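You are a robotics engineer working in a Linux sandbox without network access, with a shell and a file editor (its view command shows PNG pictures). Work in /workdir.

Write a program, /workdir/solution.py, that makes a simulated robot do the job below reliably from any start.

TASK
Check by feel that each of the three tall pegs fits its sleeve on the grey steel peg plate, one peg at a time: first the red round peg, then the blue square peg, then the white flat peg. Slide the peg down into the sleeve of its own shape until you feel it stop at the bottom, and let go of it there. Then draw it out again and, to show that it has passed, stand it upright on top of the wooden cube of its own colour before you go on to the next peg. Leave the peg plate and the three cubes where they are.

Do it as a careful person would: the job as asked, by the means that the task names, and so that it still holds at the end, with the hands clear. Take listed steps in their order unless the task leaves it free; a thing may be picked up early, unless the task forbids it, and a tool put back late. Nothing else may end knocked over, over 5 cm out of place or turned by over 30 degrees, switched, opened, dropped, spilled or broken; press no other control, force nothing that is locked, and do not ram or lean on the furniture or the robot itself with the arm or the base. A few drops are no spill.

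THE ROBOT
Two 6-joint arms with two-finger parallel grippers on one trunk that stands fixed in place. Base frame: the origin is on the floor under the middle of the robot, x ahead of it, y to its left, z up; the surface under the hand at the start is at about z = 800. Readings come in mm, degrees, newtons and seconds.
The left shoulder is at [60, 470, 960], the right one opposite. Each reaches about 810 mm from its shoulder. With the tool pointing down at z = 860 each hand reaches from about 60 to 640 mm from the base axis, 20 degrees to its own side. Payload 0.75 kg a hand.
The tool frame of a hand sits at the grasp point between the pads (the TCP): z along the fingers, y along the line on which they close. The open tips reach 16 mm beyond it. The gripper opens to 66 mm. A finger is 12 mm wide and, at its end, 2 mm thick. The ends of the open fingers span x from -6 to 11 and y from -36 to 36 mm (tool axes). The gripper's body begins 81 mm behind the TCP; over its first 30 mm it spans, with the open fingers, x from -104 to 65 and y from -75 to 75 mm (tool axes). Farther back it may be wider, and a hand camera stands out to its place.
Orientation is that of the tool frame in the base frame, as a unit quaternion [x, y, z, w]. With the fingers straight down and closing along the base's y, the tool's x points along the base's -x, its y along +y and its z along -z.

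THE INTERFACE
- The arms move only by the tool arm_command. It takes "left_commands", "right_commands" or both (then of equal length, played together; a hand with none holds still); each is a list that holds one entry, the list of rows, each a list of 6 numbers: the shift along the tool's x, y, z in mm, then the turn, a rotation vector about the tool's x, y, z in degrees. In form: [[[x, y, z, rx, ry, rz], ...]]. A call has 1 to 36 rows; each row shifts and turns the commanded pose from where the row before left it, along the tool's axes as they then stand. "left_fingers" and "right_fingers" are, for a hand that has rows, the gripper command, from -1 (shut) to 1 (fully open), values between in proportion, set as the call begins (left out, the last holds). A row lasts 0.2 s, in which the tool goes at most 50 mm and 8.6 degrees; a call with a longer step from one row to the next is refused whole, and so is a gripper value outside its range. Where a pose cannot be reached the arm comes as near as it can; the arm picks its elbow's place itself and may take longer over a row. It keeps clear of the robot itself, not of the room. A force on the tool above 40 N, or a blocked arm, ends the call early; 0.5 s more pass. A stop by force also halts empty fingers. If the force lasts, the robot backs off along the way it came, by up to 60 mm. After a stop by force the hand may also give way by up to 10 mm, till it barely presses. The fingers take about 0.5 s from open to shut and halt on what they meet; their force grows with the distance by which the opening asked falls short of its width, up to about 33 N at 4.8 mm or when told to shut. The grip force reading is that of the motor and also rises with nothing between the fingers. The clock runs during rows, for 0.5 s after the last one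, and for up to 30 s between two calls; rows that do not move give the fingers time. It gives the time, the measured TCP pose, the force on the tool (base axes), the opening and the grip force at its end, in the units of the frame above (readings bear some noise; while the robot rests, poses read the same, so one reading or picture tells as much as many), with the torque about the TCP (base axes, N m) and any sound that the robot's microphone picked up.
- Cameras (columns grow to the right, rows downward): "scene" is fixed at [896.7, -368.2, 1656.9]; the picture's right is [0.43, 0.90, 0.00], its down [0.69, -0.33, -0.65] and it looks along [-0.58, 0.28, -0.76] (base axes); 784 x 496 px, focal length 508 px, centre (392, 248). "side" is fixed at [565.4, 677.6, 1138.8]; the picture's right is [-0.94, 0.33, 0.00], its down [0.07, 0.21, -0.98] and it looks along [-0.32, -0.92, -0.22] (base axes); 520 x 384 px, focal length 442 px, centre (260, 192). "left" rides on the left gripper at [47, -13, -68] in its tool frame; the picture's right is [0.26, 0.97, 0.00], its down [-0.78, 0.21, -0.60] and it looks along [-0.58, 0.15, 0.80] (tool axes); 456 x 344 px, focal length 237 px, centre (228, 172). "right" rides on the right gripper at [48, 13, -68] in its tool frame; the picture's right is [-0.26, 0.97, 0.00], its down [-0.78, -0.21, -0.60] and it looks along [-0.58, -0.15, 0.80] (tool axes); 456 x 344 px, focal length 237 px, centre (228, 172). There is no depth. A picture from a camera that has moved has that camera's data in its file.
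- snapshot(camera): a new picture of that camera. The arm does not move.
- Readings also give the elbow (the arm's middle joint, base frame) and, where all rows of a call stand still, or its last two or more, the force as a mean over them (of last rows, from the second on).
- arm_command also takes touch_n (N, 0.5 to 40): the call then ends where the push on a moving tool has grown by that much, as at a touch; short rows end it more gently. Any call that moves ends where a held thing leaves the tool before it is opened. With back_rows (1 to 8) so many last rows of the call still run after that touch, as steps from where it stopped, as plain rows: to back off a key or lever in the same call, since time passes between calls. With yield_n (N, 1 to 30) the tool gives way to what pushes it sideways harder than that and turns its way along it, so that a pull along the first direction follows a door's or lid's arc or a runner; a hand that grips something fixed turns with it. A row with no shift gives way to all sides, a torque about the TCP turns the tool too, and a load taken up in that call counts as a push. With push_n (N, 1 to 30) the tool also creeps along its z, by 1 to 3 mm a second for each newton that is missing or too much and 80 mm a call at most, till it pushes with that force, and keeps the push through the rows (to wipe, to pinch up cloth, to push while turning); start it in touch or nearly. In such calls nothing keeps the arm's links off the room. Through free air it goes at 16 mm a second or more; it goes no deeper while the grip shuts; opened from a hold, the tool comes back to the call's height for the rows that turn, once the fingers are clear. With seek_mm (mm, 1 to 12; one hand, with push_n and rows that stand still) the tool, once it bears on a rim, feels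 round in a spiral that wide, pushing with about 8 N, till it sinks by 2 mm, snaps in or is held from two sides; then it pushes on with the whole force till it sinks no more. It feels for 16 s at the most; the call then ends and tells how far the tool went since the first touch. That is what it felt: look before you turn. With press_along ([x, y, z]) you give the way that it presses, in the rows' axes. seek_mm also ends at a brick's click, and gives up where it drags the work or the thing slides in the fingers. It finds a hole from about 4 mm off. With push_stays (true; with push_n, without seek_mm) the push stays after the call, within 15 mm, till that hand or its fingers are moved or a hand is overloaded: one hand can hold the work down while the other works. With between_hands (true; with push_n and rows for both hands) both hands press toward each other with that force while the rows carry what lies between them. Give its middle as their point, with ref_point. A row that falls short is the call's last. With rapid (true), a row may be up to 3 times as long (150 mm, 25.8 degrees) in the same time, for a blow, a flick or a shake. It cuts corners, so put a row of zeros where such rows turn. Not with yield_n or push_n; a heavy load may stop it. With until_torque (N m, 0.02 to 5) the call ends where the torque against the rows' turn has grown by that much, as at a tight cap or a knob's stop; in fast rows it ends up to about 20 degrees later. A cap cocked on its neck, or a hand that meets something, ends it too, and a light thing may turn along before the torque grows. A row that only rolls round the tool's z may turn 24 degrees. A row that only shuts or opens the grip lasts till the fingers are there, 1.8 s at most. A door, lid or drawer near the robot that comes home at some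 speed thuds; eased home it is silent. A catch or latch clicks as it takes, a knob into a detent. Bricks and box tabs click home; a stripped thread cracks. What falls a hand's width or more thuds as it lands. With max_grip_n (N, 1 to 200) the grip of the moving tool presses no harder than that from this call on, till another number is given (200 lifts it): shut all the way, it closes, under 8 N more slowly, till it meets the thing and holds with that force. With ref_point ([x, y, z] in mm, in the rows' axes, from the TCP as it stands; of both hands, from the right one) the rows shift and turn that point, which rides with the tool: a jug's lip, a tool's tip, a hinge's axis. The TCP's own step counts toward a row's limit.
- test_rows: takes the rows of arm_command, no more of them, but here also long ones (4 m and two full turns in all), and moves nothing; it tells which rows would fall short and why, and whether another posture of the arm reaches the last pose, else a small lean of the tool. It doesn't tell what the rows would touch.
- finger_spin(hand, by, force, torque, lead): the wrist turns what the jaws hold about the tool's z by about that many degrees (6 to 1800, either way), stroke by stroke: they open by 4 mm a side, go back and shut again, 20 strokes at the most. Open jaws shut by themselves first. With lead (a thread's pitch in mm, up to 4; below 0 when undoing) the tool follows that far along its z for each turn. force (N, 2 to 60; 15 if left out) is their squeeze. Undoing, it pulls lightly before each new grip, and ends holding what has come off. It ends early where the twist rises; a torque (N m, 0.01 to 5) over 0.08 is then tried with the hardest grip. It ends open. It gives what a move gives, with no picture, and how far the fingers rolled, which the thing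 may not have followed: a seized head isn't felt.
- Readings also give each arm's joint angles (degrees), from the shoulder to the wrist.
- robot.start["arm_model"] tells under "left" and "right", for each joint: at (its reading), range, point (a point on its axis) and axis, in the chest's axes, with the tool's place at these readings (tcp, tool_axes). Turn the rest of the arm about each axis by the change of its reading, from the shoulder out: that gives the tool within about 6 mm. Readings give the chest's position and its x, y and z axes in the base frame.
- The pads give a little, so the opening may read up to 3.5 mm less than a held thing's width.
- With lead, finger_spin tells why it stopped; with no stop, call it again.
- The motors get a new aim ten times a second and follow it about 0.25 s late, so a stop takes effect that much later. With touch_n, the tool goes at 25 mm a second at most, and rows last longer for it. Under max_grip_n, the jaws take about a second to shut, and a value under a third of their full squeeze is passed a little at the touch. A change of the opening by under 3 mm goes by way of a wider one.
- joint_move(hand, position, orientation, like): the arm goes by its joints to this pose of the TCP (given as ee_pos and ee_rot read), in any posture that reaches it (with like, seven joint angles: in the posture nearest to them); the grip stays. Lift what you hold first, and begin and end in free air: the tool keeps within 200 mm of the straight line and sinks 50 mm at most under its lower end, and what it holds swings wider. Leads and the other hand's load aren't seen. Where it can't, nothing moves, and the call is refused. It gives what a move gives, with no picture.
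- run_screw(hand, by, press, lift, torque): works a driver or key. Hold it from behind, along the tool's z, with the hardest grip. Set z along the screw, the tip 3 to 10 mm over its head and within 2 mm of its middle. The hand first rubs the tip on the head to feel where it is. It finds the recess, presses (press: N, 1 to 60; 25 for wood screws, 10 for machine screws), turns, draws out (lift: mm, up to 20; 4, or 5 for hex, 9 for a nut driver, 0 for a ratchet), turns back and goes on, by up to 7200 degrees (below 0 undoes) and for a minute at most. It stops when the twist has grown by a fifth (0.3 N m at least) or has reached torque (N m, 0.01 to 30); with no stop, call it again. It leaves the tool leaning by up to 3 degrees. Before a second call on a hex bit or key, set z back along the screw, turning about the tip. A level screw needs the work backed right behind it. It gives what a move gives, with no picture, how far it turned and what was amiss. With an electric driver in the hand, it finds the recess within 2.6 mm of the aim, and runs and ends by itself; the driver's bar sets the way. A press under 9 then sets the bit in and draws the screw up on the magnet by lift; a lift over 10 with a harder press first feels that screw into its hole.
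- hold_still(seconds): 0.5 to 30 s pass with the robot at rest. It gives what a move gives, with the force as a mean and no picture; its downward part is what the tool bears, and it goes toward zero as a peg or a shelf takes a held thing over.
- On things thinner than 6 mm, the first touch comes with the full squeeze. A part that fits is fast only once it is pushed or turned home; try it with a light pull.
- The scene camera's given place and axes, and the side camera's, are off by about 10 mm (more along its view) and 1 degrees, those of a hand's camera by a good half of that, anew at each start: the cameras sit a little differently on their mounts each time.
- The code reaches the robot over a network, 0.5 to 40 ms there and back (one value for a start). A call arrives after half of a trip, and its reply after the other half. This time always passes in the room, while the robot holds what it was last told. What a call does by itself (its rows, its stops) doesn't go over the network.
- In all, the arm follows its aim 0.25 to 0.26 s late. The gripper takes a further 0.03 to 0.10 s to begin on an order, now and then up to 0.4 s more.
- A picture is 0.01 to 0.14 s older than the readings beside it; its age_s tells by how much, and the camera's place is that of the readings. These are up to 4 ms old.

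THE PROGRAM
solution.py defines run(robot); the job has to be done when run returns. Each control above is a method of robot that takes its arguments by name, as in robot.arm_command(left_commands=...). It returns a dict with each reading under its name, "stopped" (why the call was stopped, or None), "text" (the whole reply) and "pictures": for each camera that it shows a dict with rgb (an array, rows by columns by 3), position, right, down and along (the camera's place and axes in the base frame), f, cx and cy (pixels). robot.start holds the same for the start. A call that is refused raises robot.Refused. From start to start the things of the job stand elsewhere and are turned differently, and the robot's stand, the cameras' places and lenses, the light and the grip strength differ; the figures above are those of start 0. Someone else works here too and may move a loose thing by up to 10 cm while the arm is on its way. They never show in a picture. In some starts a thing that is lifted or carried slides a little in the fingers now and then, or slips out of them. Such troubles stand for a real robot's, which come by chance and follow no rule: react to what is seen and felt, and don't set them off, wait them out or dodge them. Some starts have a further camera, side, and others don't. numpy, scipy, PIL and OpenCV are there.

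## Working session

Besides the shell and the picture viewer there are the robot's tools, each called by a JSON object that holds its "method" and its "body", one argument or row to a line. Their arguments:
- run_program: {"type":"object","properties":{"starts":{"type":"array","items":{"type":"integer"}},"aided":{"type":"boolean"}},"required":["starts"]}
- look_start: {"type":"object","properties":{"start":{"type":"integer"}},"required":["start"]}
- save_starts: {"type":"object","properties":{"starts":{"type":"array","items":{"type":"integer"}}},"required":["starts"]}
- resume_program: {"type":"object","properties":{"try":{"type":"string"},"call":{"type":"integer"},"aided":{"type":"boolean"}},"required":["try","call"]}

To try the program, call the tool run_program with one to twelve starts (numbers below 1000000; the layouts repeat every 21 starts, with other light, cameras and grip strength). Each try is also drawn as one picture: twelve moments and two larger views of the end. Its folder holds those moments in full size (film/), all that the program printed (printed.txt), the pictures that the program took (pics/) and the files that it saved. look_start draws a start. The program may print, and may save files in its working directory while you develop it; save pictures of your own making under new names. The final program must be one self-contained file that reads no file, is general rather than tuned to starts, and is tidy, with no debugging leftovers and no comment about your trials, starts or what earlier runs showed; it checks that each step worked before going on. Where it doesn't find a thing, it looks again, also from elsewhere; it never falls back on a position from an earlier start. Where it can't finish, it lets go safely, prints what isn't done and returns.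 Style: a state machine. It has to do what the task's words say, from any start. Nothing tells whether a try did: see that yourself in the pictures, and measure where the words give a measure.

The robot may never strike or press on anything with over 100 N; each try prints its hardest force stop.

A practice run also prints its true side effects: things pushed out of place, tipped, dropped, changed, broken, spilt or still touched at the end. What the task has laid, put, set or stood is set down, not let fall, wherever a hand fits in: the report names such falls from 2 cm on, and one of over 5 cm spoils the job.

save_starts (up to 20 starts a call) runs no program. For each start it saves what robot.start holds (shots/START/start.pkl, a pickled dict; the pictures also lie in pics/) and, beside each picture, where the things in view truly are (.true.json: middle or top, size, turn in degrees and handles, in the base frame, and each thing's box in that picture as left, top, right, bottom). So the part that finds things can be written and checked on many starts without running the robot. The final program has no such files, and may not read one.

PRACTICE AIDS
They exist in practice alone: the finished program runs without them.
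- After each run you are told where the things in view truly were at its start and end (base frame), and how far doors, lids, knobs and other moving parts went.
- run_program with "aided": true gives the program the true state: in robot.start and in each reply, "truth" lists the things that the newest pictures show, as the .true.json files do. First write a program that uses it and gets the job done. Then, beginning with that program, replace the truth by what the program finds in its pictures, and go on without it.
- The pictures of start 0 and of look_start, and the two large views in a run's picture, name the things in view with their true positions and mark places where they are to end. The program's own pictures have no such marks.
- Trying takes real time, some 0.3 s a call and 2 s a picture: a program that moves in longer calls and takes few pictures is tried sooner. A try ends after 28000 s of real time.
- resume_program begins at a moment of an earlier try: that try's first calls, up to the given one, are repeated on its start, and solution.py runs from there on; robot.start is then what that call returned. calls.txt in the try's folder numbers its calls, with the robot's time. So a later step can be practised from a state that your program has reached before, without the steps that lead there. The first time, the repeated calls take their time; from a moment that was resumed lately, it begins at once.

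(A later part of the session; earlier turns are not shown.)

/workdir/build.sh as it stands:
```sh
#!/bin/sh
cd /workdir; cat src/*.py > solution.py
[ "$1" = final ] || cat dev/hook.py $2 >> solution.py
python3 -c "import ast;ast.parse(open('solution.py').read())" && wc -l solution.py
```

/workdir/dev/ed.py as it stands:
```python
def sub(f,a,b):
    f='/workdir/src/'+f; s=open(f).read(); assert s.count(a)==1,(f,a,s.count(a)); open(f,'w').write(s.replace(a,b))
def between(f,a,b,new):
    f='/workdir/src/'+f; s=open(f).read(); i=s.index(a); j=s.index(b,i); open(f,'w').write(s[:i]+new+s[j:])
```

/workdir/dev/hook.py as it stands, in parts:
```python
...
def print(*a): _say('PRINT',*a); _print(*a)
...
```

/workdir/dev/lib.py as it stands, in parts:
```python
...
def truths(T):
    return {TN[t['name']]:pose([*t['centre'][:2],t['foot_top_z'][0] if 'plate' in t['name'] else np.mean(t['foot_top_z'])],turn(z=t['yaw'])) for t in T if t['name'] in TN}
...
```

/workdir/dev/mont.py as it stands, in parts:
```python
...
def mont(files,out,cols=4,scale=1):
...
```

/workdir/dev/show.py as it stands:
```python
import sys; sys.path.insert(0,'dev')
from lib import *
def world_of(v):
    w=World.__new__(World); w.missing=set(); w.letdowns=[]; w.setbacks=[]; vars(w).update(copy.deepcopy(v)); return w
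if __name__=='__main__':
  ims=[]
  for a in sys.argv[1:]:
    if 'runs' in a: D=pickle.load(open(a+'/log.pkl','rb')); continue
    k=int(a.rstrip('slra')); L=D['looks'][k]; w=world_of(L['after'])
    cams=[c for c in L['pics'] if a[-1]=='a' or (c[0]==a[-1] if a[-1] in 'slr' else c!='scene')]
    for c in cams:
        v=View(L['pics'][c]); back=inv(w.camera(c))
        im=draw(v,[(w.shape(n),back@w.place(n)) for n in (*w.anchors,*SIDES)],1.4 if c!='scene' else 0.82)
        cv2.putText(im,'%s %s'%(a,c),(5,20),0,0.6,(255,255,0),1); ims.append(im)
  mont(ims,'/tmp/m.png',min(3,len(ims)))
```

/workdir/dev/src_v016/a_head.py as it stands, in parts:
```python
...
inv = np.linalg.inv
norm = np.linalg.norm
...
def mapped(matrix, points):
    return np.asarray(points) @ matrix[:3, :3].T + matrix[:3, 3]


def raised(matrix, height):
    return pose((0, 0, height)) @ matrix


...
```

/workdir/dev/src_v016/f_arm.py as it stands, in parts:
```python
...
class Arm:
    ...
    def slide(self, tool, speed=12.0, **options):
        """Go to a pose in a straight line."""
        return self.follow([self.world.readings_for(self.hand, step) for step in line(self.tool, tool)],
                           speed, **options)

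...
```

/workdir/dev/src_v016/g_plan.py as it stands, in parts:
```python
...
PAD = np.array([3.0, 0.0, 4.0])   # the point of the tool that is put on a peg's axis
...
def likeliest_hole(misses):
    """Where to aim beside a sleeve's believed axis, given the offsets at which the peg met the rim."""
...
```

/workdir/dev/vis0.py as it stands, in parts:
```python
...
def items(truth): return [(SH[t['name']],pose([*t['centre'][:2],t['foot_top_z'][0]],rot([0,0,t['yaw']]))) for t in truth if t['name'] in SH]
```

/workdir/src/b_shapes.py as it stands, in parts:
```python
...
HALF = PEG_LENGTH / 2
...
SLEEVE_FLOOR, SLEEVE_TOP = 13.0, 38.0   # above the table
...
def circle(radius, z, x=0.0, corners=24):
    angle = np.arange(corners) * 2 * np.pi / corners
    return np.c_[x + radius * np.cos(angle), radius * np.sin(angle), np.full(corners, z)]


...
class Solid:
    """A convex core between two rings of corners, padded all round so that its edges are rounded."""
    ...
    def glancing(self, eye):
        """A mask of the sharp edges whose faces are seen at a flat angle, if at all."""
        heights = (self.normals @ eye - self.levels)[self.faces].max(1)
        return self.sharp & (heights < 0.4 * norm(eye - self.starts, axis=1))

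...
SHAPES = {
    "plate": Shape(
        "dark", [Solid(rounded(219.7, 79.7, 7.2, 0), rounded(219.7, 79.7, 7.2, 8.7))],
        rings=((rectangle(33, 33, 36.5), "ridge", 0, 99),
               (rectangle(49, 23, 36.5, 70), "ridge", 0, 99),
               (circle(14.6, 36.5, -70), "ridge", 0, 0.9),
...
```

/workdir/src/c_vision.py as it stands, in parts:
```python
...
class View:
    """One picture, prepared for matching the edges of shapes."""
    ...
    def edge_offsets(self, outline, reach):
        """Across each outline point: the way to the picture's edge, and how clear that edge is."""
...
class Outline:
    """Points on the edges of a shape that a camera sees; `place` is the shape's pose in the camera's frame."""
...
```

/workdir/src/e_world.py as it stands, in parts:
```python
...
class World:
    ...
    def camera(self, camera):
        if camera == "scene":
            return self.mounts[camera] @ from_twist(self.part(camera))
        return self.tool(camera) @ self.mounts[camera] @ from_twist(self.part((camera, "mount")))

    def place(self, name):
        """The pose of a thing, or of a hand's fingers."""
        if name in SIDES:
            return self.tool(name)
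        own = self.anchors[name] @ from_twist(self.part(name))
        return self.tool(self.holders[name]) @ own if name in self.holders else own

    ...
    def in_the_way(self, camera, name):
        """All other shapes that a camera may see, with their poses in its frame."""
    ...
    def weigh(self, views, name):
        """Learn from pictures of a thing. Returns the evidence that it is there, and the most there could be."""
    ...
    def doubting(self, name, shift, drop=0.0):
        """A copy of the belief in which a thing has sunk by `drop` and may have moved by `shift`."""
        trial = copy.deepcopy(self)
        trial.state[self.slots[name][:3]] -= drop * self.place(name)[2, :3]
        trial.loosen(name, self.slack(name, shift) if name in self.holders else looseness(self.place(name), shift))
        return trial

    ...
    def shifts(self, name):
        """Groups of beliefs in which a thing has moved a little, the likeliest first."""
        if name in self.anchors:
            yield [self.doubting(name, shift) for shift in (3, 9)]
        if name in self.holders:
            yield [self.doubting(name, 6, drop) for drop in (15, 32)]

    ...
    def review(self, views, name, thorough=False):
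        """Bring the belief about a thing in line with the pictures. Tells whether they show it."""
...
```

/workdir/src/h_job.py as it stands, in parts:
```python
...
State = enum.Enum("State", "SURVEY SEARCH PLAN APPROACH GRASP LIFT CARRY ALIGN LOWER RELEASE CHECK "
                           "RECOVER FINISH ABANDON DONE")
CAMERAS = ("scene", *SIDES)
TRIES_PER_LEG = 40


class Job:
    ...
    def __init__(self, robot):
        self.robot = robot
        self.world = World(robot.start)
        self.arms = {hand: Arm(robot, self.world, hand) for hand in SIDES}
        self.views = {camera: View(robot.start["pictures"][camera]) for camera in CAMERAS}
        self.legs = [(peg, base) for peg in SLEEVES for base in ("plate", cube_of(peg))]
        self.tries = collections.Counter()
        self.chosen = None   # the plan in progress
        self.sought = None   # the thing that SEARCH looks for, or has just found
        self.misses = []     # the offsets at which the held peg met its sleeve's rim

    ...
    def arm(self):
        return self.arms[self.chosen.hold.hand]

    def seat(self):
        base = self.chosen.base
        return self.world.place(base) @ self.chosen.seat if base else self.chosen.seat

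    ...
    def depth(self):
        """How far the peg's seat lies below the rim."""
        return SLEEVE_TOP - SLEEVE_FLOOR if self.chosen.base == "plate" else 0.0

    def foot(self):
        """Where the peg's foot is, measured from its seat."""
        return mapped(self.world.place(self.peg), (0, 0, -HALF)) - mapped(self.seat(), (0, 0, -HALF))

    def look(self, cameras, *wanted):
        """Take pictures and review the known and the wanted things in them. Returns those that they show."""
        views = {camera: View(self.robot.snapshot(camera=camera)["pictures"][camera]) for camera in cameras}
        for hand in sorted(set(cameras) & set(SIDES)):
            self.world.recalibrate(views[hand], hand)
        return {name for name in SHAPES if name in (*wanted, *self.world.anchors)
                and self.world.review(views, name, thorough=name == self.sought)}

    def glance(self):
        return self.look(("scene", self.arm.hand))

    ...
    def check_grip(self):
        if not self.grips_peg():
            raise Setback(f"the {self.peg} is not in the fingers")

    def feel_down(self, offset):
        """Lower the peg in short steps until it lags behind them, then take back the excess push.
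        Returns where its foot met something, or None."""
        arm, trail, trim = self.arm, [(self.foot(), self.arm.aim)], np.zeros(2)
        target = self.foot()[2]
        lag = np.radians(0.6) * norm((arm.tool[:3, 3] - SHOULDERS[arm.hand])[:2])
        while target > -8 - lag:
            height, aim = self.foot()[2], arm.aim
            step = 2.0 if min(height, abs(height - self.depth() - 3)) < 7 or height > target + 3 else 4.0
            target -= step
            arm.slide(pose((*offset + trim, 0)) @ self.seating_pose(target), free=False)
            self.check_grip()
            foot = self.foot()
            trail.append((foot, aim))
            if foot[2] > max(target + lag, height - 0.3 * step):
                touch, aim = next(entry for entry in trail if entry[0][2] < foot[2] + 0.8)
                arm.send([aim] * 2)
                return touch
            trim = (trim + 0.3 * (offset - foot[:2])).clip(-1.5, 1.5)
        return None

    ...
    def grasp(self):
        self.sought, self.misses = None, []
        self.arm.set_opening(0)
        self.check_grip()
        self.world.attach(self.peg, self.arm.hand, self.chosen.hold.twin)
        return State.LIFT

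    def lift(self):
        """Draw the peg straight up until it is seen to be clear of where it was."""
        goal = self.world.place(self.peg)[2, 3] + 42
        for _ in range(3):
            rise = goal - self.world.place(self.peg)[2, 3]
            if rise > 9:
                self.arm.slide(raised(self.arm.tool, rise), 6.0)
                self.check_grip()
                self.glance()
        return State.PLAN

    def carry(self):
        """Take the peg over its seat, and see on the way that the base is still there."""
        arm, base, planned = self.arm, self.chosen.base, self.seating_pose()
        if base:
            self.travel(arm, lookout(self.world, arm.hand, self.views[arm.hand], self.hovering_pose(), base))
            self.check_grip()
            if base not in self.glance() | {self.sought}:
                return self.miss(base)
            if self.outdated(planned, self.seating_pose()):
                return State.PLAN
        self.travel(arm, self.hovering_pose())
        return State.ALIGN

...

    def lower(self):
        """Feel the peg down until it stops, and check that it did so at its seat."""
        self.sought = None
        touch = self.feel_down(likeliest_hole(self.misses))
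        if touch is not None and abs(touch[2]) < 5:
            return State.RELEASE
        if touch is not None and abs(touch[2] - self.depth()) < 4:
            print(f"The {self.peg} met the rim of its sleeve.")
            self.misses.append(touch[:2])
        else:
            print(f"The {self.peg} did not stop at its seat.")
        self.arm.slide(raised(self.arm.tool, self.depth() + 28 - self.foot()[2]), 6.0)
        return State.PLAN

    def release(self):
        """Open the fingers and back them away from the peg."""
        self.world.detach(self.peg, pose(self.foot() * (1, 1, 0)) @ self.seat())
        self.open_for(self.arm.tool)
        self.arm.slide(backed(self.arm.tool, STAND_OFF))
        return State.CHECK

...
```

```bash
cd /workdir && export OMP_NUM_THREADS=1 && cat > dev/t_glance.py <<'E'
import sys; sys.path.insert(0,'dev')
from show import *
cv2.setNumThreads(1); np.set_printoptions(precision=2)
G=Solid.glancing
def go(r):
    D=pickle.load(open(r+'/log.pkl','rb')); out=[]
    for k,L in enumerate(D['looks']):
        P=truths(L['truth'].values())
        for peg,h in L['before']['holders'].items():
            if peg=='white peg' or peg not in P or h not in L['pics'] or (k and D['looks'][k-1]['after']['holders'] and k%3): continue
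            v={h:View(L['pics'][h])}; row=[]
            for g in (lambda s,e: G(s,e)&False,G):
                Solid.glancing=g; w=world_of(L['before']); w.review(v,peg); ev,most=copy.deepcopy(w).weigh(v,peg)
                row+= [w.place(peg)[2,3]-P[peg][2,3],ev/most]; M=w.place(peg)
            out.append((r[5:],k,peg,*row))
    return out
if __name__=='__main__':
    from multiprocessing import Pool
    A=sum(Pool(2).map(go,sys.argv[1:],1),[])
    for peg in ('red peg','blue peg'):
        X=np.array([a[3:] for a in A if a[2]==peg]); print(peg,len(X),X.mean(0),X.std(0))
    for a in A:
        if abs(a[3]-a[5])>0.8 or abs(a[4]-a[6])>0.15: print(*a[:3],np.array(a[3:]))
E
time python3 dev/t_glance.py runs/016* runs/013* runs/010*
PYTHONPATH=dev python3 - <<'E'
from ed import *
between('h_job.py','    def lift(self):','    def carry(self):','''    def lift(self):
        """Draw the peg straight up until it is seen to be clear. If it slides far, put it back to grip it anew."""
        origin, pinch = self.world.place(self.peg), self.pinch()
        for _ in range(3):
            rise = origin[2, 3] + 42 - self.world.place(self.peg)[2, 3]
            if rise < 9:
                break
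            self.arm.slide(raised(self.arm.tool, rise), 6.0)
            self.check_grip()
            self.glance()
            if norm(self.pinch() - pinch) > 5 + 0.4 * (HALF - pinch[2]) and self.tries[self.legs[0]] < 10:
                print(f"The {self.peg} slid in the fingers.")
                self.chosen = self.chosen._replace(base=None, seat=origin)
                return State.LOWER
        return State.PLAN

''')
sub('h_job.py','''    def look(self, cameras, *wanted):''','''    def pinch(self):
        """The point of the peg at which the fingers hold it."""
        return mapped(inv(self.world.place(self.peg)) @ self.arm.tool, PAD)

    def look(self, cameras, *wanted):''')
between('h_job.py','    def lower(self):','    def release(self):','''    def lower(self):
        """Feel the peg down until it stops, and check that it did so at its seat.
        A stop a little off the height seen counts only if it is felt at the same height once more."""
        self.sought = None
        touch = self.feel_down(likeliest_hole([stop[:2] for stop in self.stops if stop[2] > HALFWAY]))
        if touch is not None:
            repeated = any(abs(touch[2] - stop[2]) < 2.5 for stop in self.stops)
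            if abs(touch[2]) < (HALFWAY if repeated else 5):
                return State.RELEASE
            self.stops.append(touch)
        print(f"The {self.peg} did not stop at its seat and is lifted for another go.")
        self.arm.slide(raised(self.arm.tool, self.depth() + 28 - self.foot()[2]), 6.0)
        return State.PLAN

''')
sub('h_job.py',"        self.misses = []     # the offsets at which the held peg met its sleeve's rim","        self.stops = []      # where the held peg's foot has stopped off its seat")
sub('h_job.py',"self.sought, self.misses = None, []","self.sought, self.stops = None, []")
sub('h_job.py',"TRIES_PER_LEG = 40\n","TRIES_PER_LEG = 40\nHALFWAY = (SLEEVE_TOP - SLEEVE_FLOOR) / 2   # a peg that stops above this has met its sleeve's rim\n")
sub('h_job.py',"while target > -8 - lag:","while target > -HALFWAY - lag:")
E
./build.sh dev
```

```text
red peg 157 [0.46 0.87 0.38 0.88] [2.04 0.09 2.09 0.08]
blue peg 161 [0.05 0.91 0.21 0.94] [1.08 0.08 0.7  0.05]
016_start76 9 red peg [-0.1   0.93 -4.6   0.86]
016_start76 13 red peg [-0.18  0.84 -1.43  0.88]
016_start80 17 blue peg [-4.92  0.65 -0.58  0.96]
016_start80 18 blue peg [-5.52  0.65 -1.15  0.98]
016_start80 21 blue peg [-4.33  0.72  0.7   0.99]
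016_start80 24 blue peg [-4.36  0.63  0.67  0.97]
016_start80 27 blue peg [-4.09  0.74  0.3   0.96]
016_start80 30 blue peg [-1.49  0.86 -2.31  0.9 ]
016_start82 10 red peg [ 0.35  0.75 -1.    0.86]
013_start44 24 blue peg [0.37 0.65 0.45 0.81]
013_start47 10 red peg [ 0.62  0.76 -1.18  0.86]
013_start47 12 red peg [-0.14  0.75 -1.14  0.86]
013_start49 15 red peg [-0.84  0.88 -0.02  0.89]
013_start54 24 blue peg [0.27 0.78 0.27 0.95]
013_start55 15 red peg [ 1.27  0.44 -0.96  0.66]
013_start55 18 red peg [1.57 0.53 0.46 0.67]
010_start21 24 blue peg [0.22 0.79 0.25 0.94]
010_start22 24 blue peg [-0.18  0.97 -1.5   0.96]
010_start26 10 red peg [-2.84  0.78 -0.8   0.81]
010_start26 12 red peg [ 0.6   0.81 -0.56  0.92]
010_start27 18 blue peg [0.78 0.72 0.8  0.96]
010_start29 27 blue peg [-1.22  0.75  0.54  0.99]
010_start30 18 blue peg [1.2  0.76 1.29 0.91]
010_start31 17 blue peg [-1.08  0.92  0.45  0.98]
010_start32 12 red peg [-0.95  0.85 -2.68  0.91]
1726 solution.py
real	2m26.995s
user	4m29.567s
sys	0m3.017s
```

```bash
cd /workdir && export OMP_NUM_THREADS=1 && cat > dev/t_g2.py <<'E'
import sys; sys.path.insert(0,'dev')
from show import *
ims=[]
for a in sys.argv[1:]:
    r,k=a.split(':'); L=pickle.load(open('runs/'+r+'/log.pkl','rb'))['looks'][int(k)]; w=world_of(L['before']); (n,c),=w.holders.items()
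    v=View(L['pics'][c]); P=truths(L['truth'].values()); z0=w.place(n)[2,3]
    print(a,'before %.1f'%(z0-P[n][2,3]),[ '%.2f %.1f'%(t.weigh({c:v},n)[0],t.place(n)[2,3]-P[n][2,3]) for t in [w.doubting(n,0.6),*sum(w.shifts(n),[])]])
    w.review({c:v},n); M=inv(w.camera(c))@w.place(n)
    im=np.uint8(255*(cv2.resize(v.rgb,None,fx=2,fy=2,interpolation=cv2.INTER_CUBIC).clip(0,255)/255)**0.65)
    o=Outline(v,SHAPES[n],M,w.in_the_way(c,n)); off,cl=v.edge_offsets(o,2)
    for p,a_,b,l in zip(o.pixels,off,cl,o.looks): cv2.circle(im,tuple(np.int32(np.rint(2*p+.5))),1+(l==0),(0,255,0) if b>.5 and abs(a_)<1 else (255,255,0) if b>.5 else (255,0,255),-1)
    ims.append(im[:,230:700])
mont(ims,'/tmp/m.png',4)
E
python3 dev/t_g2.py 016_start76:9 010_start32:12 016_start80:30 013_start47:10
```

```text
016_start76:9 before -4.0 ['0.48 -4.6', '0.52 -0.2', '0.52 -0.1', '0.44 -0.3', '0.23 -36.1']
010_start32:12 before -1.0 ['0.58 -2.7', '0.59 -5.7', '0.59 -6.0', '0.59 -6.1', '0.35 -19.9']
016_start80:30 before -1.4 ['0.62 -2.3', '0.66 0.6', '0.67 0.6', '0.45 -2.7', '0.28 -29.6']
013_start47:10 before 0.4 ['0.54 -1.2', '0.55 -1.5', '0.55 -1.6', '0.53 -1.7', '0.16 -19.8']
```

View /tmp/m.png

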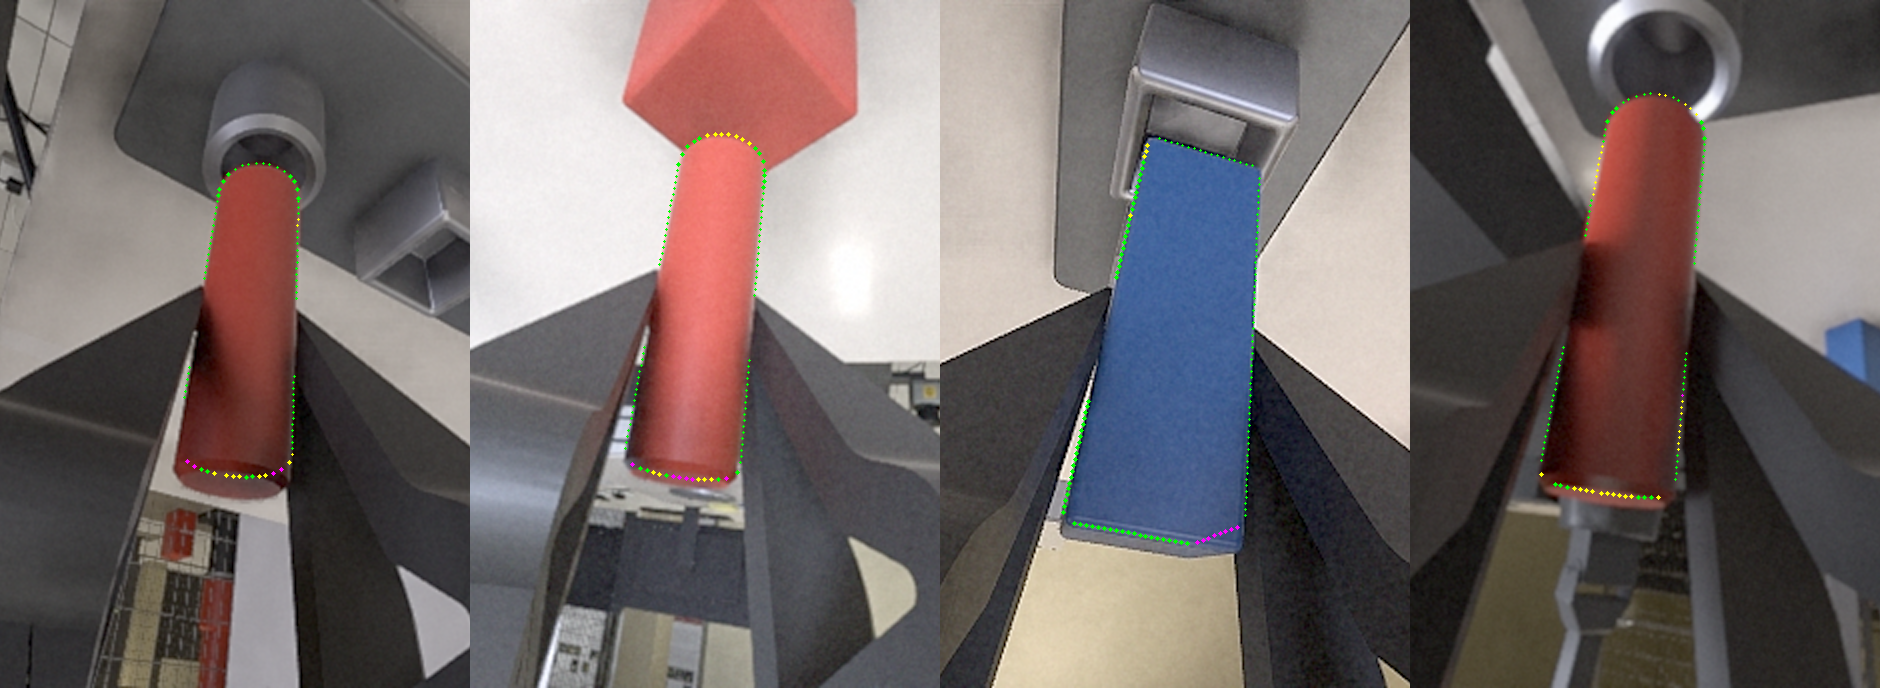

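```bash
cd /workdir && export OMP_NUM_THREADS=1 && PYTHONPATH=dev python3 - <<'E'
from ed import *
sub('b_shapes.py','''"""A mask of the sharp edges whose faces are seen at a flat angle, if at all."""''','''"""A mask of the edges whose faces are seen at a flat angle, if at all; empty for round solids."""''')
sub('b_shapes.py','return self.sharp & (heights','return self.sharp.all() & (heights')
E
./build.sh dev
```

```text
1726 solution.py
```

{"method": "run_program", "body": {
  "starts": [63,80,82,68,69,70,71,72,73,74,75,84],
  "aided": true
}}

```text
start 63: the program ran to its end; ended at 430 s after 253 calls; force stops 0; side effects: none; picture: runs/017_start63/film.png
truly, at the start (base frame, mm): red round peg middle [247.0, 30.0, 837.0], turned -25.0 degrees; round sleeve top [312.0, -150.0, 813.0], turned 0.0 degrees; red wooden block middle [612.0, 39.0, 822.0], turned 73.0 degrees; blue square peg middle [319.0, -439.0, 837.0], turned 165.0 degrees; square sleeve top [382.0, -150.0, 813.0], turned 0.0 degrees; blue wooden block middle [616.0, -36.0, 822.0], turned 170.0 degrees; white flat peg middle [455.0, -293.0, 837.0], turned 169.0 degrees; flat sleeve top [452.0, -150.0, 813.0], turned 0.0 degrees; white wooden block middle [652.0, -165.0, 822.0], turned -10.0 degrees; peg plate middle [382.0, -150.0, 819.0], turned 0.0 degrees
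truly, at the end (base frame, mm): red round peg middle [612.0, 39.0, 882.0], turned -25.0 degrees; round sleeve top [312.0, -150.0, 813.0], turned 0.0 degrees; red wooden block middle [612.0, 39.0, 822.0], turned 73.0 degrees; blue square peg middle [617.0, -35.0, 882.0], turned 126.0 degrees; square sleeve top [382.0, -150.0, 813.0], turned 0.0 degrees; blue wooden block middle [616.0, -36.0, 822.0], turned 170.0 degrees; white flat peg middle [653.0, -164.0, 882.0], turned -175.0 degrees; flat sleeve top [452.0, -150.0, 813.0], turned 0.0 degrees; white wooden block middle [652.0, -165.0, 822.0], turned -10.0 degrees; peg plate middle [382.0, -150.0, 819.0], turned 0.0 degrees
The red peg went down to the bottom of its sleeve.
The red peg stands on the red cube.
The blue peg went down to the bottom of its sleeve.
The blue peg stands on the blue cube.
The white peg went down to the bottom of its sleeve.
The white peg stands on the white cube.

start 80: the program ran to its end; ended at 494 s after 307 calls; force stops 0; side effects: none; picture: runs/017_start80/film.png
truly, at the start (base frame, mm): red round peg middle [294.0, 236.0, 837.0], turned 155.0 degrees; round sleeve top [260.0, 112.0, 813.0], turned 0.0 degrees; red wooden block middle [580.0, 329.0, 822.0], turned 76.0 degrees; blue square peg middle [229.0, -107.0, 837.0], turned 11.0 degrees; square sleeve top [330.0, 112.0, 813.0], turned 0.0 degrees; blue wooden block middle [532.0, 176.0, 822.0], turned -160.0 degrees; white flat peg middle [352.0, -181.0, 837.0], turned 176.0 degrees; flat sleeve top [400.0, 112.0, 813.0], turned 0.0 degrees; white wooden block middle [399.0, -13.0, 822.0], turned -59.0 degrees; peg plate middle [330.0, 112.0, 819.0], turned 0.0 degrees
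truly, at the end (base frame, mm): red round peg middle [580.0, 328.0, 882.0], turned 100.0 degrees; round sleeve top [260.0, 112.0, 813.0], turned 0.0 degrees; red wooden block middle [580.0, 329.0, 822.0], turned 76.0 degrees; blue square peg middle [534.0, 175.0, 882.0], turned 65.0 degrees; square sleeve top [330.0, 112.0, 813.0], turned 0.0 degrees; blue wooden block middle [532.0, 176.0, 822.0], turned -160.0 degrees; white flat peg middle [397.0, -10.0, 882.0], turned -59.0 degrees; flat sleeve top [400.0, 112.0, 813.0], turned 0.0 degrees; white wooden block middle [399.0, -12.0, 822.0], turned -59.0 degrees; peg plate middle [330.0, 112.0, 819.0], turned 0.0 degrees; upper clamp knob middle [289.0, -695.0, 1109.0], turned to 0.0 degrees (shut 0.0, open 180.0)
truly, parts that move: upper clamp knob turns from 0 (shut) to 180 (open) degrees: 0 at the start, 0 to 0 on the way, 0 at the end
The red peg went down to the bottom of its sleeve.
The red peg stands on the red cube.
The blue peg went down to the bottom of its sleeve.
The blue peg stands on the blue cube.
The white peg slid in the fingers.
The white peg went down to the bottom of its sleeve.
The white peg stands on the white cube.

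start 82: the program ran to its end; ended at 489 s after 280 calls; force stops 0; side effects: none; picture: runs/017_start82/film.png
truly, at the start (base frame, mm): red round peg middle [330.0, 305.0, 837.0], turned 118.0 degrees; round sleeve top [357.0, 100.0, 813.0], turned 0.0 degrees; red wooden block middle [631.0, 201.0, 822.0], turned 178.0 degrees; blue square peg middle [350.0, -54.0, 837.0], turned -52.0 degrees; square sleeve top [427.0, 100.0, 813.0], turned 0.0 degrees; blue wooden block middle [649.0, 97.0, 822.0], turned 85.0 degrees; white flat peg middle [504.0, -171.0, 837.0], turned 37.0 degrees; flat sleeve top [497.0, 100.0, 813.0], turned 0.0 degrees; white wooden block middle [540.0, -12.0, 822.0], turned 134.0 degrees; peg plate middle [427.0, 100.0, 819.0], turned 0.0 degrees
truly, at the end (base frame, mm): red round peg middle [632.0, 201.0, 882.0], turned 47.0 degrees; round sleeve top [357.0, 100.0, 813.0], turned 0.0 degrees; red wooden block middle [631.0, 201.0, 822.0], turned 178.0 degrees; blue square peg middle [649.0, 97.0, 882.0], turned 84.0 degrees; square sleeve top [427.0, 100.0, 813.0], turned 0.0 degrees; blue wooden block middle [649.0, 97.0, 822.0], turned 85.0 degrees; white flat peg middle [539.0, -11.0, 882.0], turned 149.0 degrees; flat sleeve top [497.0, 100.0, 813.0], turned 0.0 degrees; white wooden block middle [540.0, -12.0, 822.0], turned 135.0 degrees; upper clamp knob middle [339.0, -645.0, 1109.0], turned to 0.0 degrees (shut 0.0, open 180.0); peg plate middle [427.0, 100.0, 819.0], turned 0.0 degrees
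truly, parts that move: upper clamp knob turns from 0 (shut) to 180 (open) degrees: 0 at the start, 0 to 0 on the way, 0 at the end
The red peg went down to the bottom of its sleeve.
The red peg stands on the red cube.
The blue peg went down to the bottom of its sleeve.
The blue peg stands on the blue cube.
The white peg went down to the bottom of its sleeve.
The white peg stands on the white cube.

start 68: the program ran to its end; ended at 451 s after 280 calls; force stops 0; side effects: none; picture: runs/017_start68/film.png
truly, at the start (base frame, mm): red round peg middle [220.0, 206.0, 837.0], turned -173.0 degrees; round sleeve top [260.0, 66.0, 813.0], turned 0.0 degrees; red wooden block middle [633.0, 201.0, 822.0], turned 39.0 degrees; blue square peg middle [322.0, -143.0, 837.0], turned -139.0 degrees; square sleeve top [330.0, 66.0, 813.0], turned 0.0 degrees; blue wooden block middle [410.0, 207.0, 822.0], turned 58.0 degrees; white flat peg middle [428.0, -175.0, 837.0], turned -80.0 degrees; flat sleeve top [400.0, 66.0, 813.0], turned 0.0 degrees; white wooden block middle [578.0, -136.0, 822.0], turned -98.0 degrees; peg plate middle [330.0, 66.0, 819.0], turned 0.0 degrees
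truly, at the end (base frame, mm): red round peg middle [631.0, 202.0, 882.0], turned -99.0 degrees; round sleeve top [260.0, 66.0, 813.0], turned 0.0 degrees; red wooden block middle [633.0, 201.0, 822.0], turned 39.0 degrees; blue square peg middle [411.0, 206.0, 882.0], turned -17.0 degrees; square sleeve top [330.0, 66.0, 813.0], turned 0.0 degrees; blue wooden block middle [410.0, 207.0, 822.0], turned 58.0 degrees; white flat peg middle [581.0, -134.0, 882.0], turned -83.0 degrees; flat sleeve top [400.0, 65.0, 813.0], turned 0.0 degrees; white wooden block middle [578.0, -136.0, 822.0], turned -98.0 degrees; upper clamp knob middle [289.0, -645.0, 1109.0], turned to 0.0 degrees (shut 0.0, open 180.0); peg plate middle [330.0, 66.0, 819.0], turned 0.0 degrees
truly, parts that move: upper clamp knob turns from 0 (shut) to 180 (open) degrees: 0 at the start, 0 to 0 on the way, 0 at the end
The red peg went down to the bottom of its sleeve.
The red peg stands on the red cube.
The blue peg slid in the fingers.
The blue peg went down to the bottom of its sleeve.
The blue peg stands on the blue cube.
The white peg went down to the bottom of its sleeve.
The white peg stands on the white cube.

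start 69: the program ran to its end; ended at 457 s after 286 calls; force stops 0; side effects: none; picture: runs/017_start69/film.png
truly, at the start (base frame, mm): red round peg middle [214.0, 164.0, 837.0], turned -127.0 degrees; round sleeve top [300.0, -50.0, 813.0], turned 0.0 degrees; red wooden block middle [567.0, 183.0, 822.0], turned -40.0 degrees; blue square peg middle [402.0, -174.0, 837.0], turned 171.0 degrees; square sleeve top [370.0, -50.0, 813.0], turned 0.0 degrees; blue wooden block middle [542.0, -15.0, 822.0], turned 102.0 degrees; white flat peg middle [444.0, -290.0, 837.0], turned 94.0 degrees; flat sleeve top [440.0, -50.0, 813.0], turned 0.0 degrees; white wooden block middle [614.0, -165.0, 822.0], turned 154.0 degrees; peg plate middle [370.0, -50.0, 819.0], turned 0.0 degrees
truly, at the end (base frame, mm): red round peg middle [568.0, 182.0, 882.0], turned -177.0 degrees; round sleeve top [300.0, -49.0, 813.0], turned 0.0 degrees; red wooden block middle [567.0, 183.0, 822.0], turned -40.0 degrees; blue square peg middle [542.0, -16.0, 882.0], turned -49.0 degrees; square sleeve top [370.0, -49.0, 813.0], turned 0.0 degrees; blue wooden block middle [542.0, -15.0, 822.0], turned 101.0 degrees; white flat peg middle [613.0, -166.0, 882.0], turned 33.0 degrees; flat sleeve top [440.0, -50.0, 813.0], turned 0.0 degrees; white wooden block middle [614.0, -165.0, 822.0], turned 154.0 degrees; peg plate middle [370.0, -49.0, 819.0], turned 0.0 degrees
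The red peg slid in the fingers.
The red peg did not stop at its seat and is lifted for another go.
The red peg went down to the bottom of its sleeve.
The red peg stands on the red cube.
The blue peg went down to the bottom of its sleeve.
The blue peg stands on the blue cube.
The white peg went down to the bottom of its sleeve.
The white peg slid in the fingers.
The white peg stands on the white cube.

start 70: the program ran to its end; ended at 418 s after 252 calls; force stops 0; side effects: none; picture: runs/017_start70/film.png
truly, at the start (base frame, mm): red round peg middle [344.0, 96.0, 837.0], turned -15.0 degrees; round sleeve top [310.0, -38.0, 813.0], turned 0.0 degrees; red wooden block middle [660.0, 105.0, 822.0], turned 178.0 degrees; blue square peg middle [379.0, -174.0, 837.0], turned 3.0 degrees; square sleeve top [380.0, -38.0, 813.0], turned 0.0 degrees; blue wooden block middle [626.0, -78.0, 822.0], turned -124.0 degrees; white flat peg middle [440.0, -221.0, 837.0], turned 116.0 degrees; flat sleeve top [450.0, -38.0, 813.0], turned 0.0 degrees; white wooden block middle [589.0, -219.0, 822.0], turned 125.0 degrees; peg plate middle [380.0, -38.0, 819.0], turned 0.0 degrees
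truly, at the end (base frame, mm): red round peg middle [659.0, 106.0, 882.0], turned -84.0 degrees; round sleeve top [310.0, -38.0, 813.0], turned 0.0 degrees; red wooden block middle [660.0, 105.0, 822.0], turned 178.0 degrees; blue square peg middle [626.0, -79.0, 882.0], turned 116.0 degrees; square sleeve top [380.0, -38.0, 813.0], turned 0.0 degrees; blue wooden block middle [626.0, -78.0, 822.0], turned -124.0 degrees; white flat peg middle [588.0, -219.0, 882.0], turned 20.0 degrees; flat sleeve top [450.0, -38.0, 813.0], turned 0.0 degrees; white wooden block middle [589.0, -219.0, 822.0], turned 125.0 degrees; upper clamp knob middle [339.0, -695.0, 1109.0], turned to 0.0 degrees (shut 0.0, open 180.0); peg plate middle [380.0, -38.0, 819.0], turned 0.0 degrees
truly, parts that move: upper clamp knob turns from 0 (shut) to 180 (open) degrees: 0 at the start, 0 to 0 on the way, 0 at the end
The red peg went down to the bottom of its sleeve.
The red peg stands on the red cube.
The blue peg went down to the bottom of its sleeve.
The blue peg stands on the blue cube.
The white peg went down to the bottom of its sleeve.
The white peg stands on the white cube.

start 71: the program ran to its end; ended at 454 s after 285 calls; force stops 0; side effects: none; picture: runs/017_start71/film.png
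truly, at the start (base frame, mm): red round peg middle [317.0, 247.0, 837.0], turned 45.0 degrees; round sleeve top [260.0, 162.0, 813.0], turned 0.0 degrees; red wooden block middle [424.0, 373.0, 822.0], turned 81.0 degrees; blue square peg middle [278.0, -75.0, 837.0], turned 18.0 degrees; square sleeve top [330.0, 162.0, 813.0], turned 0.0 degrees; blue wooden block middle [518.0, 81.0, 822.0], turned -150.0 degrees; white flat peg middle [415.0, -148.0, 837.0], turned 158.0 degrees; flat sleeve top [400.0, 162.0, 813.0], turned 0.0 degrees; white wooden block middle [492.0, -26.0, 822.0], turned 79.0 degrees; peg plate middle [330.0, 162.0, 819.0], turned 0.0 degrees
truly, at the end (base frame, mm): red round peg middle [425.0, 373.0, 882.0], turned 33.0 degrees; round sleeve top [260.0, 162.0, 813.0], turned 0.0 degrees; red wooden block middle [424.0, 373.0, 822.0], turned 81.0 degrees; blue square peg middle [521.0, 79.0, 882.0], turned 44.0 degrees; square sleeve top [330.0, 162.0, 813.0], turned 0.0 degrees; blue wooden block middle [519.0, 81.0, 822.0], turned -150.0 degrees; white flat peg middle [491.0, -24.0, 882.0], turned -41.0 degrees; flat sleeve top [400.0, 162.0, 813.0], turned 0.0 degrees; white wooden block middle [492.0, -26.0, 822.0], turned 79.0 degrees; peg plate middle [330.0, 162.0, 819.0], turned 0.0 degrees
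The red peg went down to the bottom of its sleeve.
The red peg stands on the red cube.
The blue peg went down to the bottom of its sleeve.
The blue peg stands on the blue cube.
The white peg went down to the bottom of its sleeve.
The white peg stands on the white cube.

start 72: the program ran to its end; ended at 448 s after 269 calls; force stops 0; side effects: none; picture: runs/017_start72/film.png
truly, at the start (base frame, mm): red round peg middle [343.0, 420.0, 837.0], turned 132.0 degrees; round sleeve top [310.0, 210.0, 813.0], turned 0.0 degrees; red wooden block middle [417.0, 374.0, 822.0], turned 46.0 degrees; blue square peg middle [332.0, 131.0, 837.0], turned -99.0 degrees; square sleeve top [380.0, 210.0, 813.0], turned 0.0 degrees; blue wooden block middle [491.0, 112.0, 822.0], turned 131.0 degrees; white flat peg middle [444.0, -10.0, 837.0], turned 70.0 degrees; flat sleeve top [450.0, 210.0, 813.0], turned 0.0 degrees; white wooden block middle [585.0, 43.0, 822.0], turned -177.0 degrees; upper clamp knob middle [339.0, -645.0, 1109.0], turned to 0.0 degrees (shut 0.0, open 180.0); peg plate middle [380.0, 210.0, 819.0], turned 0.0 degrees
truly, at the end (base frame, mm): red round peg middle [418.0, 374.0, 882.0], turned 102.0 degrees; round sleeve top [310.0, 210.0, 813.0], turned 0.0 degrees; red wooden block middle [417.0, 374.0, 822.0], turned 46.0 degrees; blue square peg middle [492.0, 111.0, 882.0], turned -34.0 degrees; square sleeve top [380.0, 210.0, 813.0], turned 0.0 degrees; blue wooden block middle [491.0, 112.0, 822.0], turned 131.0 degrees; white flat peg middle [582.0, 45.0, 882.0], turned -42.0 degrees; flat sleeve top [450.0, 210.0, 813.0], turned 0.0 degrees; white wooden block middle [585.0, 43.0, 822.0], turned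 -177.0 degrees; peg plate middle [380.0, 210.0, 819.0], turned 0.0 degrees; upper clamp knob middle [339.0, -645.0, 1109.0], turned to 0.0 degrees (shut 0.0, open 180.0)
truly, parts that move: upper clamp knob turns from 0 (shut) to 180 (open) degrees: 0 at the start, 0 to 0 on the way, 0 at the end
The red peg went down to the bottom of its sleeve.
The red peg stands on the red cube.
The blue peg went down to the bottom of its sleeve.
The blue peg stands on the blue cube.
The white peg did not stop at its seat and is lifted for another go.
The white peg went down to the bottom of its sleeve.
The white peg stands on the white cube.

start 73: the program ran to its end; ended at 492 s after 305 calls; force stops 0; side effects: none; picture: runs/017_start73/film.png
truly, at the start (base frame, mm): red round peg middle [264.0, 253.0, 837.0], turned 26.0 degrees; round sleeve top [260.0, 111.0, 813.0], turned 0.0 degrees; red wooden block middle [570.0, 305.0, 822.0], turned -106.0 degrees; blue square peg middle [432.0, -99.0, 837.0], turned -75.0 degrees; square sleeve top [330.0, 111.0, 813.0], turned 0.0 degrees; blue wooden block middle [545.0, 236.0, 822.0], turned -71.0 degrees; white flat peg middle [511.0, -88.0, 837.0], turned 20.0 degrees; flat sleeve top [400.0, 111.0, 813.0], turned 0.0 degrees; white wooden block middle [490.0, 37.0, 822.0], turned -36.0 degrees; peg plate middle [330.0, 111.0, 819.0], turned 0.0 degrees
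truly, at the end (base frame, mm): red round peg middle [571.0, 304.0, 882.0], turned -31.0 degrees; round sleeve top [260.0, 112.0, 813.0], turned 0.0 degrees; red wooden block middle [570.0, 305.0, 822.0], turned -106.0 degrees; blue square peg middle [545.0, 237.0, 882.0], turned 109.0 degrees; square sleeve top [330.0, 112.0, 813.0], turned 0.0 degrees; blue wooden block middle [545.0, 236.0, 822.0], turned -71.0 degrees; white flat peg middle [491.0, 35.0, 882.0], turned 130.0 degrees; flat sleeve top [400.0, 111.0, 813.0], turned 0.0 degrees; white wooden block middle [490.0, 37.0, 822.0], turned -35.0 degrees; peg plate middle [330.0, 112.0, 819.0], turned 0.0 degrees; upper clamp knob middle [289.0, -695.0, 1109.0], turned to 0.0 degrees (shut 0.0, open 180.0)
truly, parts that move: upper clamp knob turns from 0 (shut) to 180 (open) degrees: 0 at the start, 0 to 0 on the way, 0 at the end
The red peg went down to the bottom of its sleeve.
The red peg stands on the red cube.
The blue peg did not stop at its seat and is lifted for another go.
The blue peg went down to the bottom of its sleeve.
The blue peg stands on the blue cube.
The white peg went down to the bottom of its sleeve.
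The white peg stands on the white cube.

start 74: the program ran to its end; ended at 533 s after 338 calls; force stops 0; side effects: none; picture: runs/017_start74/film.png
truly, at the start (base frame, mm): red round peg middle [260.0, 151.0, 837.0], turned 119.0 degrees; round sleeve top [325.0, 0.0, 813.0], turned 0.0 degrees; red wooden block middle [630.0, 194.0, 822.0], turned -61.0 degrees; blue square peg middle [397.0, -222.0, 837.0], turned -180.0 degrees; square sleeve top [395.0, 0.0, 813.0], turned 0.0 degrees; blue wooden block middle [602.0, 12.0, 822.0], turned 24.0 degrees; white flat peg middle [559.0, -251.0, 837.0], turned 22.0 degrees; flat sleeve top [465.0, 0.0, 813.0], turned 0.0 degrees; white wooden block middle [411.0, -103.0, 822.0], turned -63.0 degrees; peg plate middle [395.0, 0.0, 819.0], turned 0.0 degrees
truly, at the end (base frame, mm): red round peg middle [631.0, 194.0, 882.0], turned 59.0 degrees; round sleeve top [326.0, 0.0, 813.0], turned 0.0 degrees; red wooden block middle [630.0, 194.0, 822.0], turned -61.0 degrees; blue square peg middle [601.0, 12.0, 882.0], turned 145.0 degrees; square sleeve top [396.0, 0.0, 813.0], turned 0.0 degrees; blue wooden block middle [602.0, 12.0, 822.0], turned 24.0 degrees; white flat peg middle [410.0, -100.0, 882.0], turned 3.0 degrees; flat sleeve top [466.0, 0.0, 813.0], turned 0.0 degrees; white wooden block middle [411.0, -103.0, 822.0], turned -63.0 degrees; peg plate middle [396.0, 0.0, 819.0], turned 0.0 degrees
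truly, parts that move: upper clamp knob turns from 0 (shut) to 180 (open) degrees: 0 at the start, 0 to 0 on the way, 0 at the end
The red peg went down to the bottom of its sleeve.
The red peg stands on the red cube.
The blue peg did not stop at its seat and is lifted for another go.
The blue peg went down to the bottom of its sleeve.
The blue peg stands on the blue cube.
The white peg did not stop at its seat and is lifted for another go.
The white peg did not stop at its seat and is lifted for another go.
The white peg did not stop at its seat and is lifted for another go.
The white peg went down to the bottom of its sleeve.
The white peg stands on the white cube.

start 75: the program ran to its end; ended at 397 s after 247 calls; force stops 0; side effects: none; picture: runs/017_start75/film.png
truly, at the start (base frame, mm): red round peg middle [342.0, 231.0, 837.0], turned -130.0 degrees; round sleeve top [313.0, 50.0, 813.0], turned 0.0 degrees; red wooden block middle [672.0, 120.0, 822.0], turned 90.0 degrees; blue square peg middle [265.0, -91.0, 837.0], turned -78.0 degrees; square sleeve top [383.0, 50.0, 813.0], turned 0.0 degrees; blue wooden block middle [433.0, 143.0, 822.0], turned 36.0 degrees; white flat peg middle [479.0, -76.0, 837.0], turned -13.0 degrees; flat sleeve top [453.0, 50.0, 813.0], turned 0.0 degrees; white wooden block middle [611.0, -56.0, 822.0], turned 70.0 degrees; peg plate middle [383.0, 50.0, 819.0], turned 0.0 degrees
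truly, at the end (base frame, mm): red round peg middle [672.0, 120.0, 882.0], turned -180.0 degrees; round sleeve top [313.0, 50.0, 813.0], turned 0.0 degrees; red wooden block middle [672.0, 120.0, 822.0], turned 90.0 degrees; blue square peg middle [433.0, 143.0, 882.0], turned 6.0 degrees; square sleeve top [383.0, 50.0, 813.0], turned 0.0 degrees; blue wooden block middle [433.0, 143.0, 822.0], turned 36.0 degrees; white flat peg middle [613.0, -58.0, 882.0], turned -34.0 degrees; flat sleeve top [453.0, 50.0, 813.0], turned 0.0 degrees; white wooden block middle [611.0, -56.0, 822.0], turned 70.0 degrees; upper clamp knob middle [289.0, -695.0, 1109.0], turned to 0.0 degrees (shut 0.0, open 180.0); peg plate middle [383.0, 50.0, 819.0], turned 0.0 degrees
truly, parts that move: upper clamp knob turns from 0 (shut) to 180 (open) degrees: 0 at the start, 0 to 0 on the way, 0 at the end
The red peg went down to the bottom of its sleeve.
The red peg stands on the red cube.
The blue peg went down to the bottom of its sleeve.
The blue peg stands on the blue cube.
The white peg went down to the bottom of its sleeve.
The white peg stands on the white cube.

start 84: the program ran to its end; ended at 411 s after 258 calls; force stops 0; side effects: none; picture: runs/017_start84/film.png
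truly, at the start (base frame, mm): red round peg middle [247.0, 30.0, 837.0], turned -25.0 degrees; round sleeve top [312.0, -150.0, 813.0], turned 0.0 degrees; red wooden block middle [612.0, 39.0, 822.0], turned 73.0 degrees; blue square peg middle [319.0, -439.0, 837.0], turned 165.0 degrees; square sleeve top [382.0, -150.0, 813.0], turned 0.0 degrees; blue wooden block middle [616.0, -36.0, 822.0], turned 170.0 degrees; white flat peg middle [455.0, -293.0, 837.0], turned 169.0 degrees; flat sleeve top [452.0, -150.0, 813.0], turned 0.0 degrees; white wooden block middle [652.0, -165.0, 822.0], turned -10.0 degrees; peg plate middle [382.0, -150.0, 819.0], turned 0.0 degrees
truly, at the end (base frame, mm): red round peg middle [613.0, 39.0, 882.0], turned -128.0 degrees; round sleeve top [312.0, -150.0, 813.0], turned 0.0 degrees; red wooden block middle [612.0, 39.0, 822.0], turned 73.0 degrees; blue square peg middle [616.0, -36.0, 882.0], turned 125.0 degrees; square sleeve top [382.0, -150.0, 813.0], turned 0.0 degrees; blue wooden block middle [616.0, -36.0, 822.0], turned 170.0 degrees; white flat peg middle [654.0, -164.0, 882.0], turned -175.0 degrees; flat sleeve top [452.0, -150.0, 813.0], turned 0.0 degrees; white wooden block middle [652.0, -165.0, 822.0], turned -10.0 degrees; peg plate middle [382.0, -150.0, 819.0], turned 0.0 degrees
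The red peg went down to the bottom of its sleeve.
The red peg stands on the red cube.
The blue peg went down to the bottom of its sleeve.
The blue peg stands on the blue cube.
The white peg went down to the bottom of its sleeve.
The white peg stands on the white cube.
```

```bash
cd /workdir && ls && ls runs | tail -15 && awk 'length>120' src/*.py | head && wc -l src/*.py && cat build.sh && cat dev/sum.sh
```

```text
build.sh
dev
pics
reach.py
runs
shots
solution.py
src
start0
tab.py
016_start80
016_start81
016_start82
017_start63
017_start68
017_start69
017_start70
017_start71
017_start72
017_start73
017_start74
017_start75
017_start80
017_start82
017_start84
   77 src/a_head.py
  138 src/b_shapes.py
  316 src/c_vision.py
   48 src/d_kin.py
  371 src/e_world.py
   94 src/f_arm.py
  264 src/g_plan.py
  334 src/h_job.py
 1642 total
#!/bin/sh
cd /workdir; cat src/*.py > solution.py
[ "$1" = final ] || cat dev/hook.py $2 >> solution.py
python3 -c "import ast;ast.parse(open('solution.py').read())" && wc -l solution.py
#!/bin/sh
for r in "$@"; do echo "#### $r $(tail -1 $r/trace.txt)"; grep -h "PRINT\|!!\|MISSED" $r/trace.txt | grep -v "PRINT The .* \(went down\|stands on\)\|stops so far" | sed 's/\(MISSED [^]]*]\).*/\1/' | cut -c1-150 | head -${N:-8}; done
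```

```bash
cd /workdir && dev/sum.sh runs/017* 2>&1 | head -120; grep -l EXC runs/017*/printed.txt
```

```text
#### runs/017_start63 end calls 254 cpu 139
#### runs/017_start68 end calls 281 cpu 124
PRINT The blue peg slid in the fingers.
#### runs/017_start69 end calls 287 cpu 133
   look#1 6s MISSED ['red peg']
PRINT The red peg slid in the fingers.
PRINT The red peg did not stop at its seat and is lifted for another go.
PRINT The white peg slid in the fingers.
#### runs/017_start70 end calls 253 cpu 129
#### runs/017_start71 end calls 286 cpu 126
#### runs/017_start72 end calls 270 cpu 141
PRINT The white peg did not stop at its seat and is lifted for another go.
#### runs/017_start73 end calls 306 cpu 140
PRINT The blue peg did not stop at its seat and is lifted for another go.
#### runs/017_start74 end calls 339 cpu 148
   look#0 30s MISSED ['red peg']
   look#1 5s MISSED ['red peg']
   look#2 9s MISSED ['red peg']
PRINT The blue peg did not stop at its seat and is lifted for another go.
PRINT The white peg did not stop at its seat and is lifted for another go.
PRINT The white peg did not stop at its seat and is lifted for another go.
PRINT The white peg did not stop at its seat and is lifted for another go.
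   look#54 1s MISSED ['white cube']
#### runs/017_start75 end calls 248 cpu 126
#### runs/017_start80 end calls 308 cpu 143
PRINT The white peg slid in the fingers.
#### runs/017_start82 end calls 281 cpu 161
#### runs/017_start84 end calls 259 cpu 111
```

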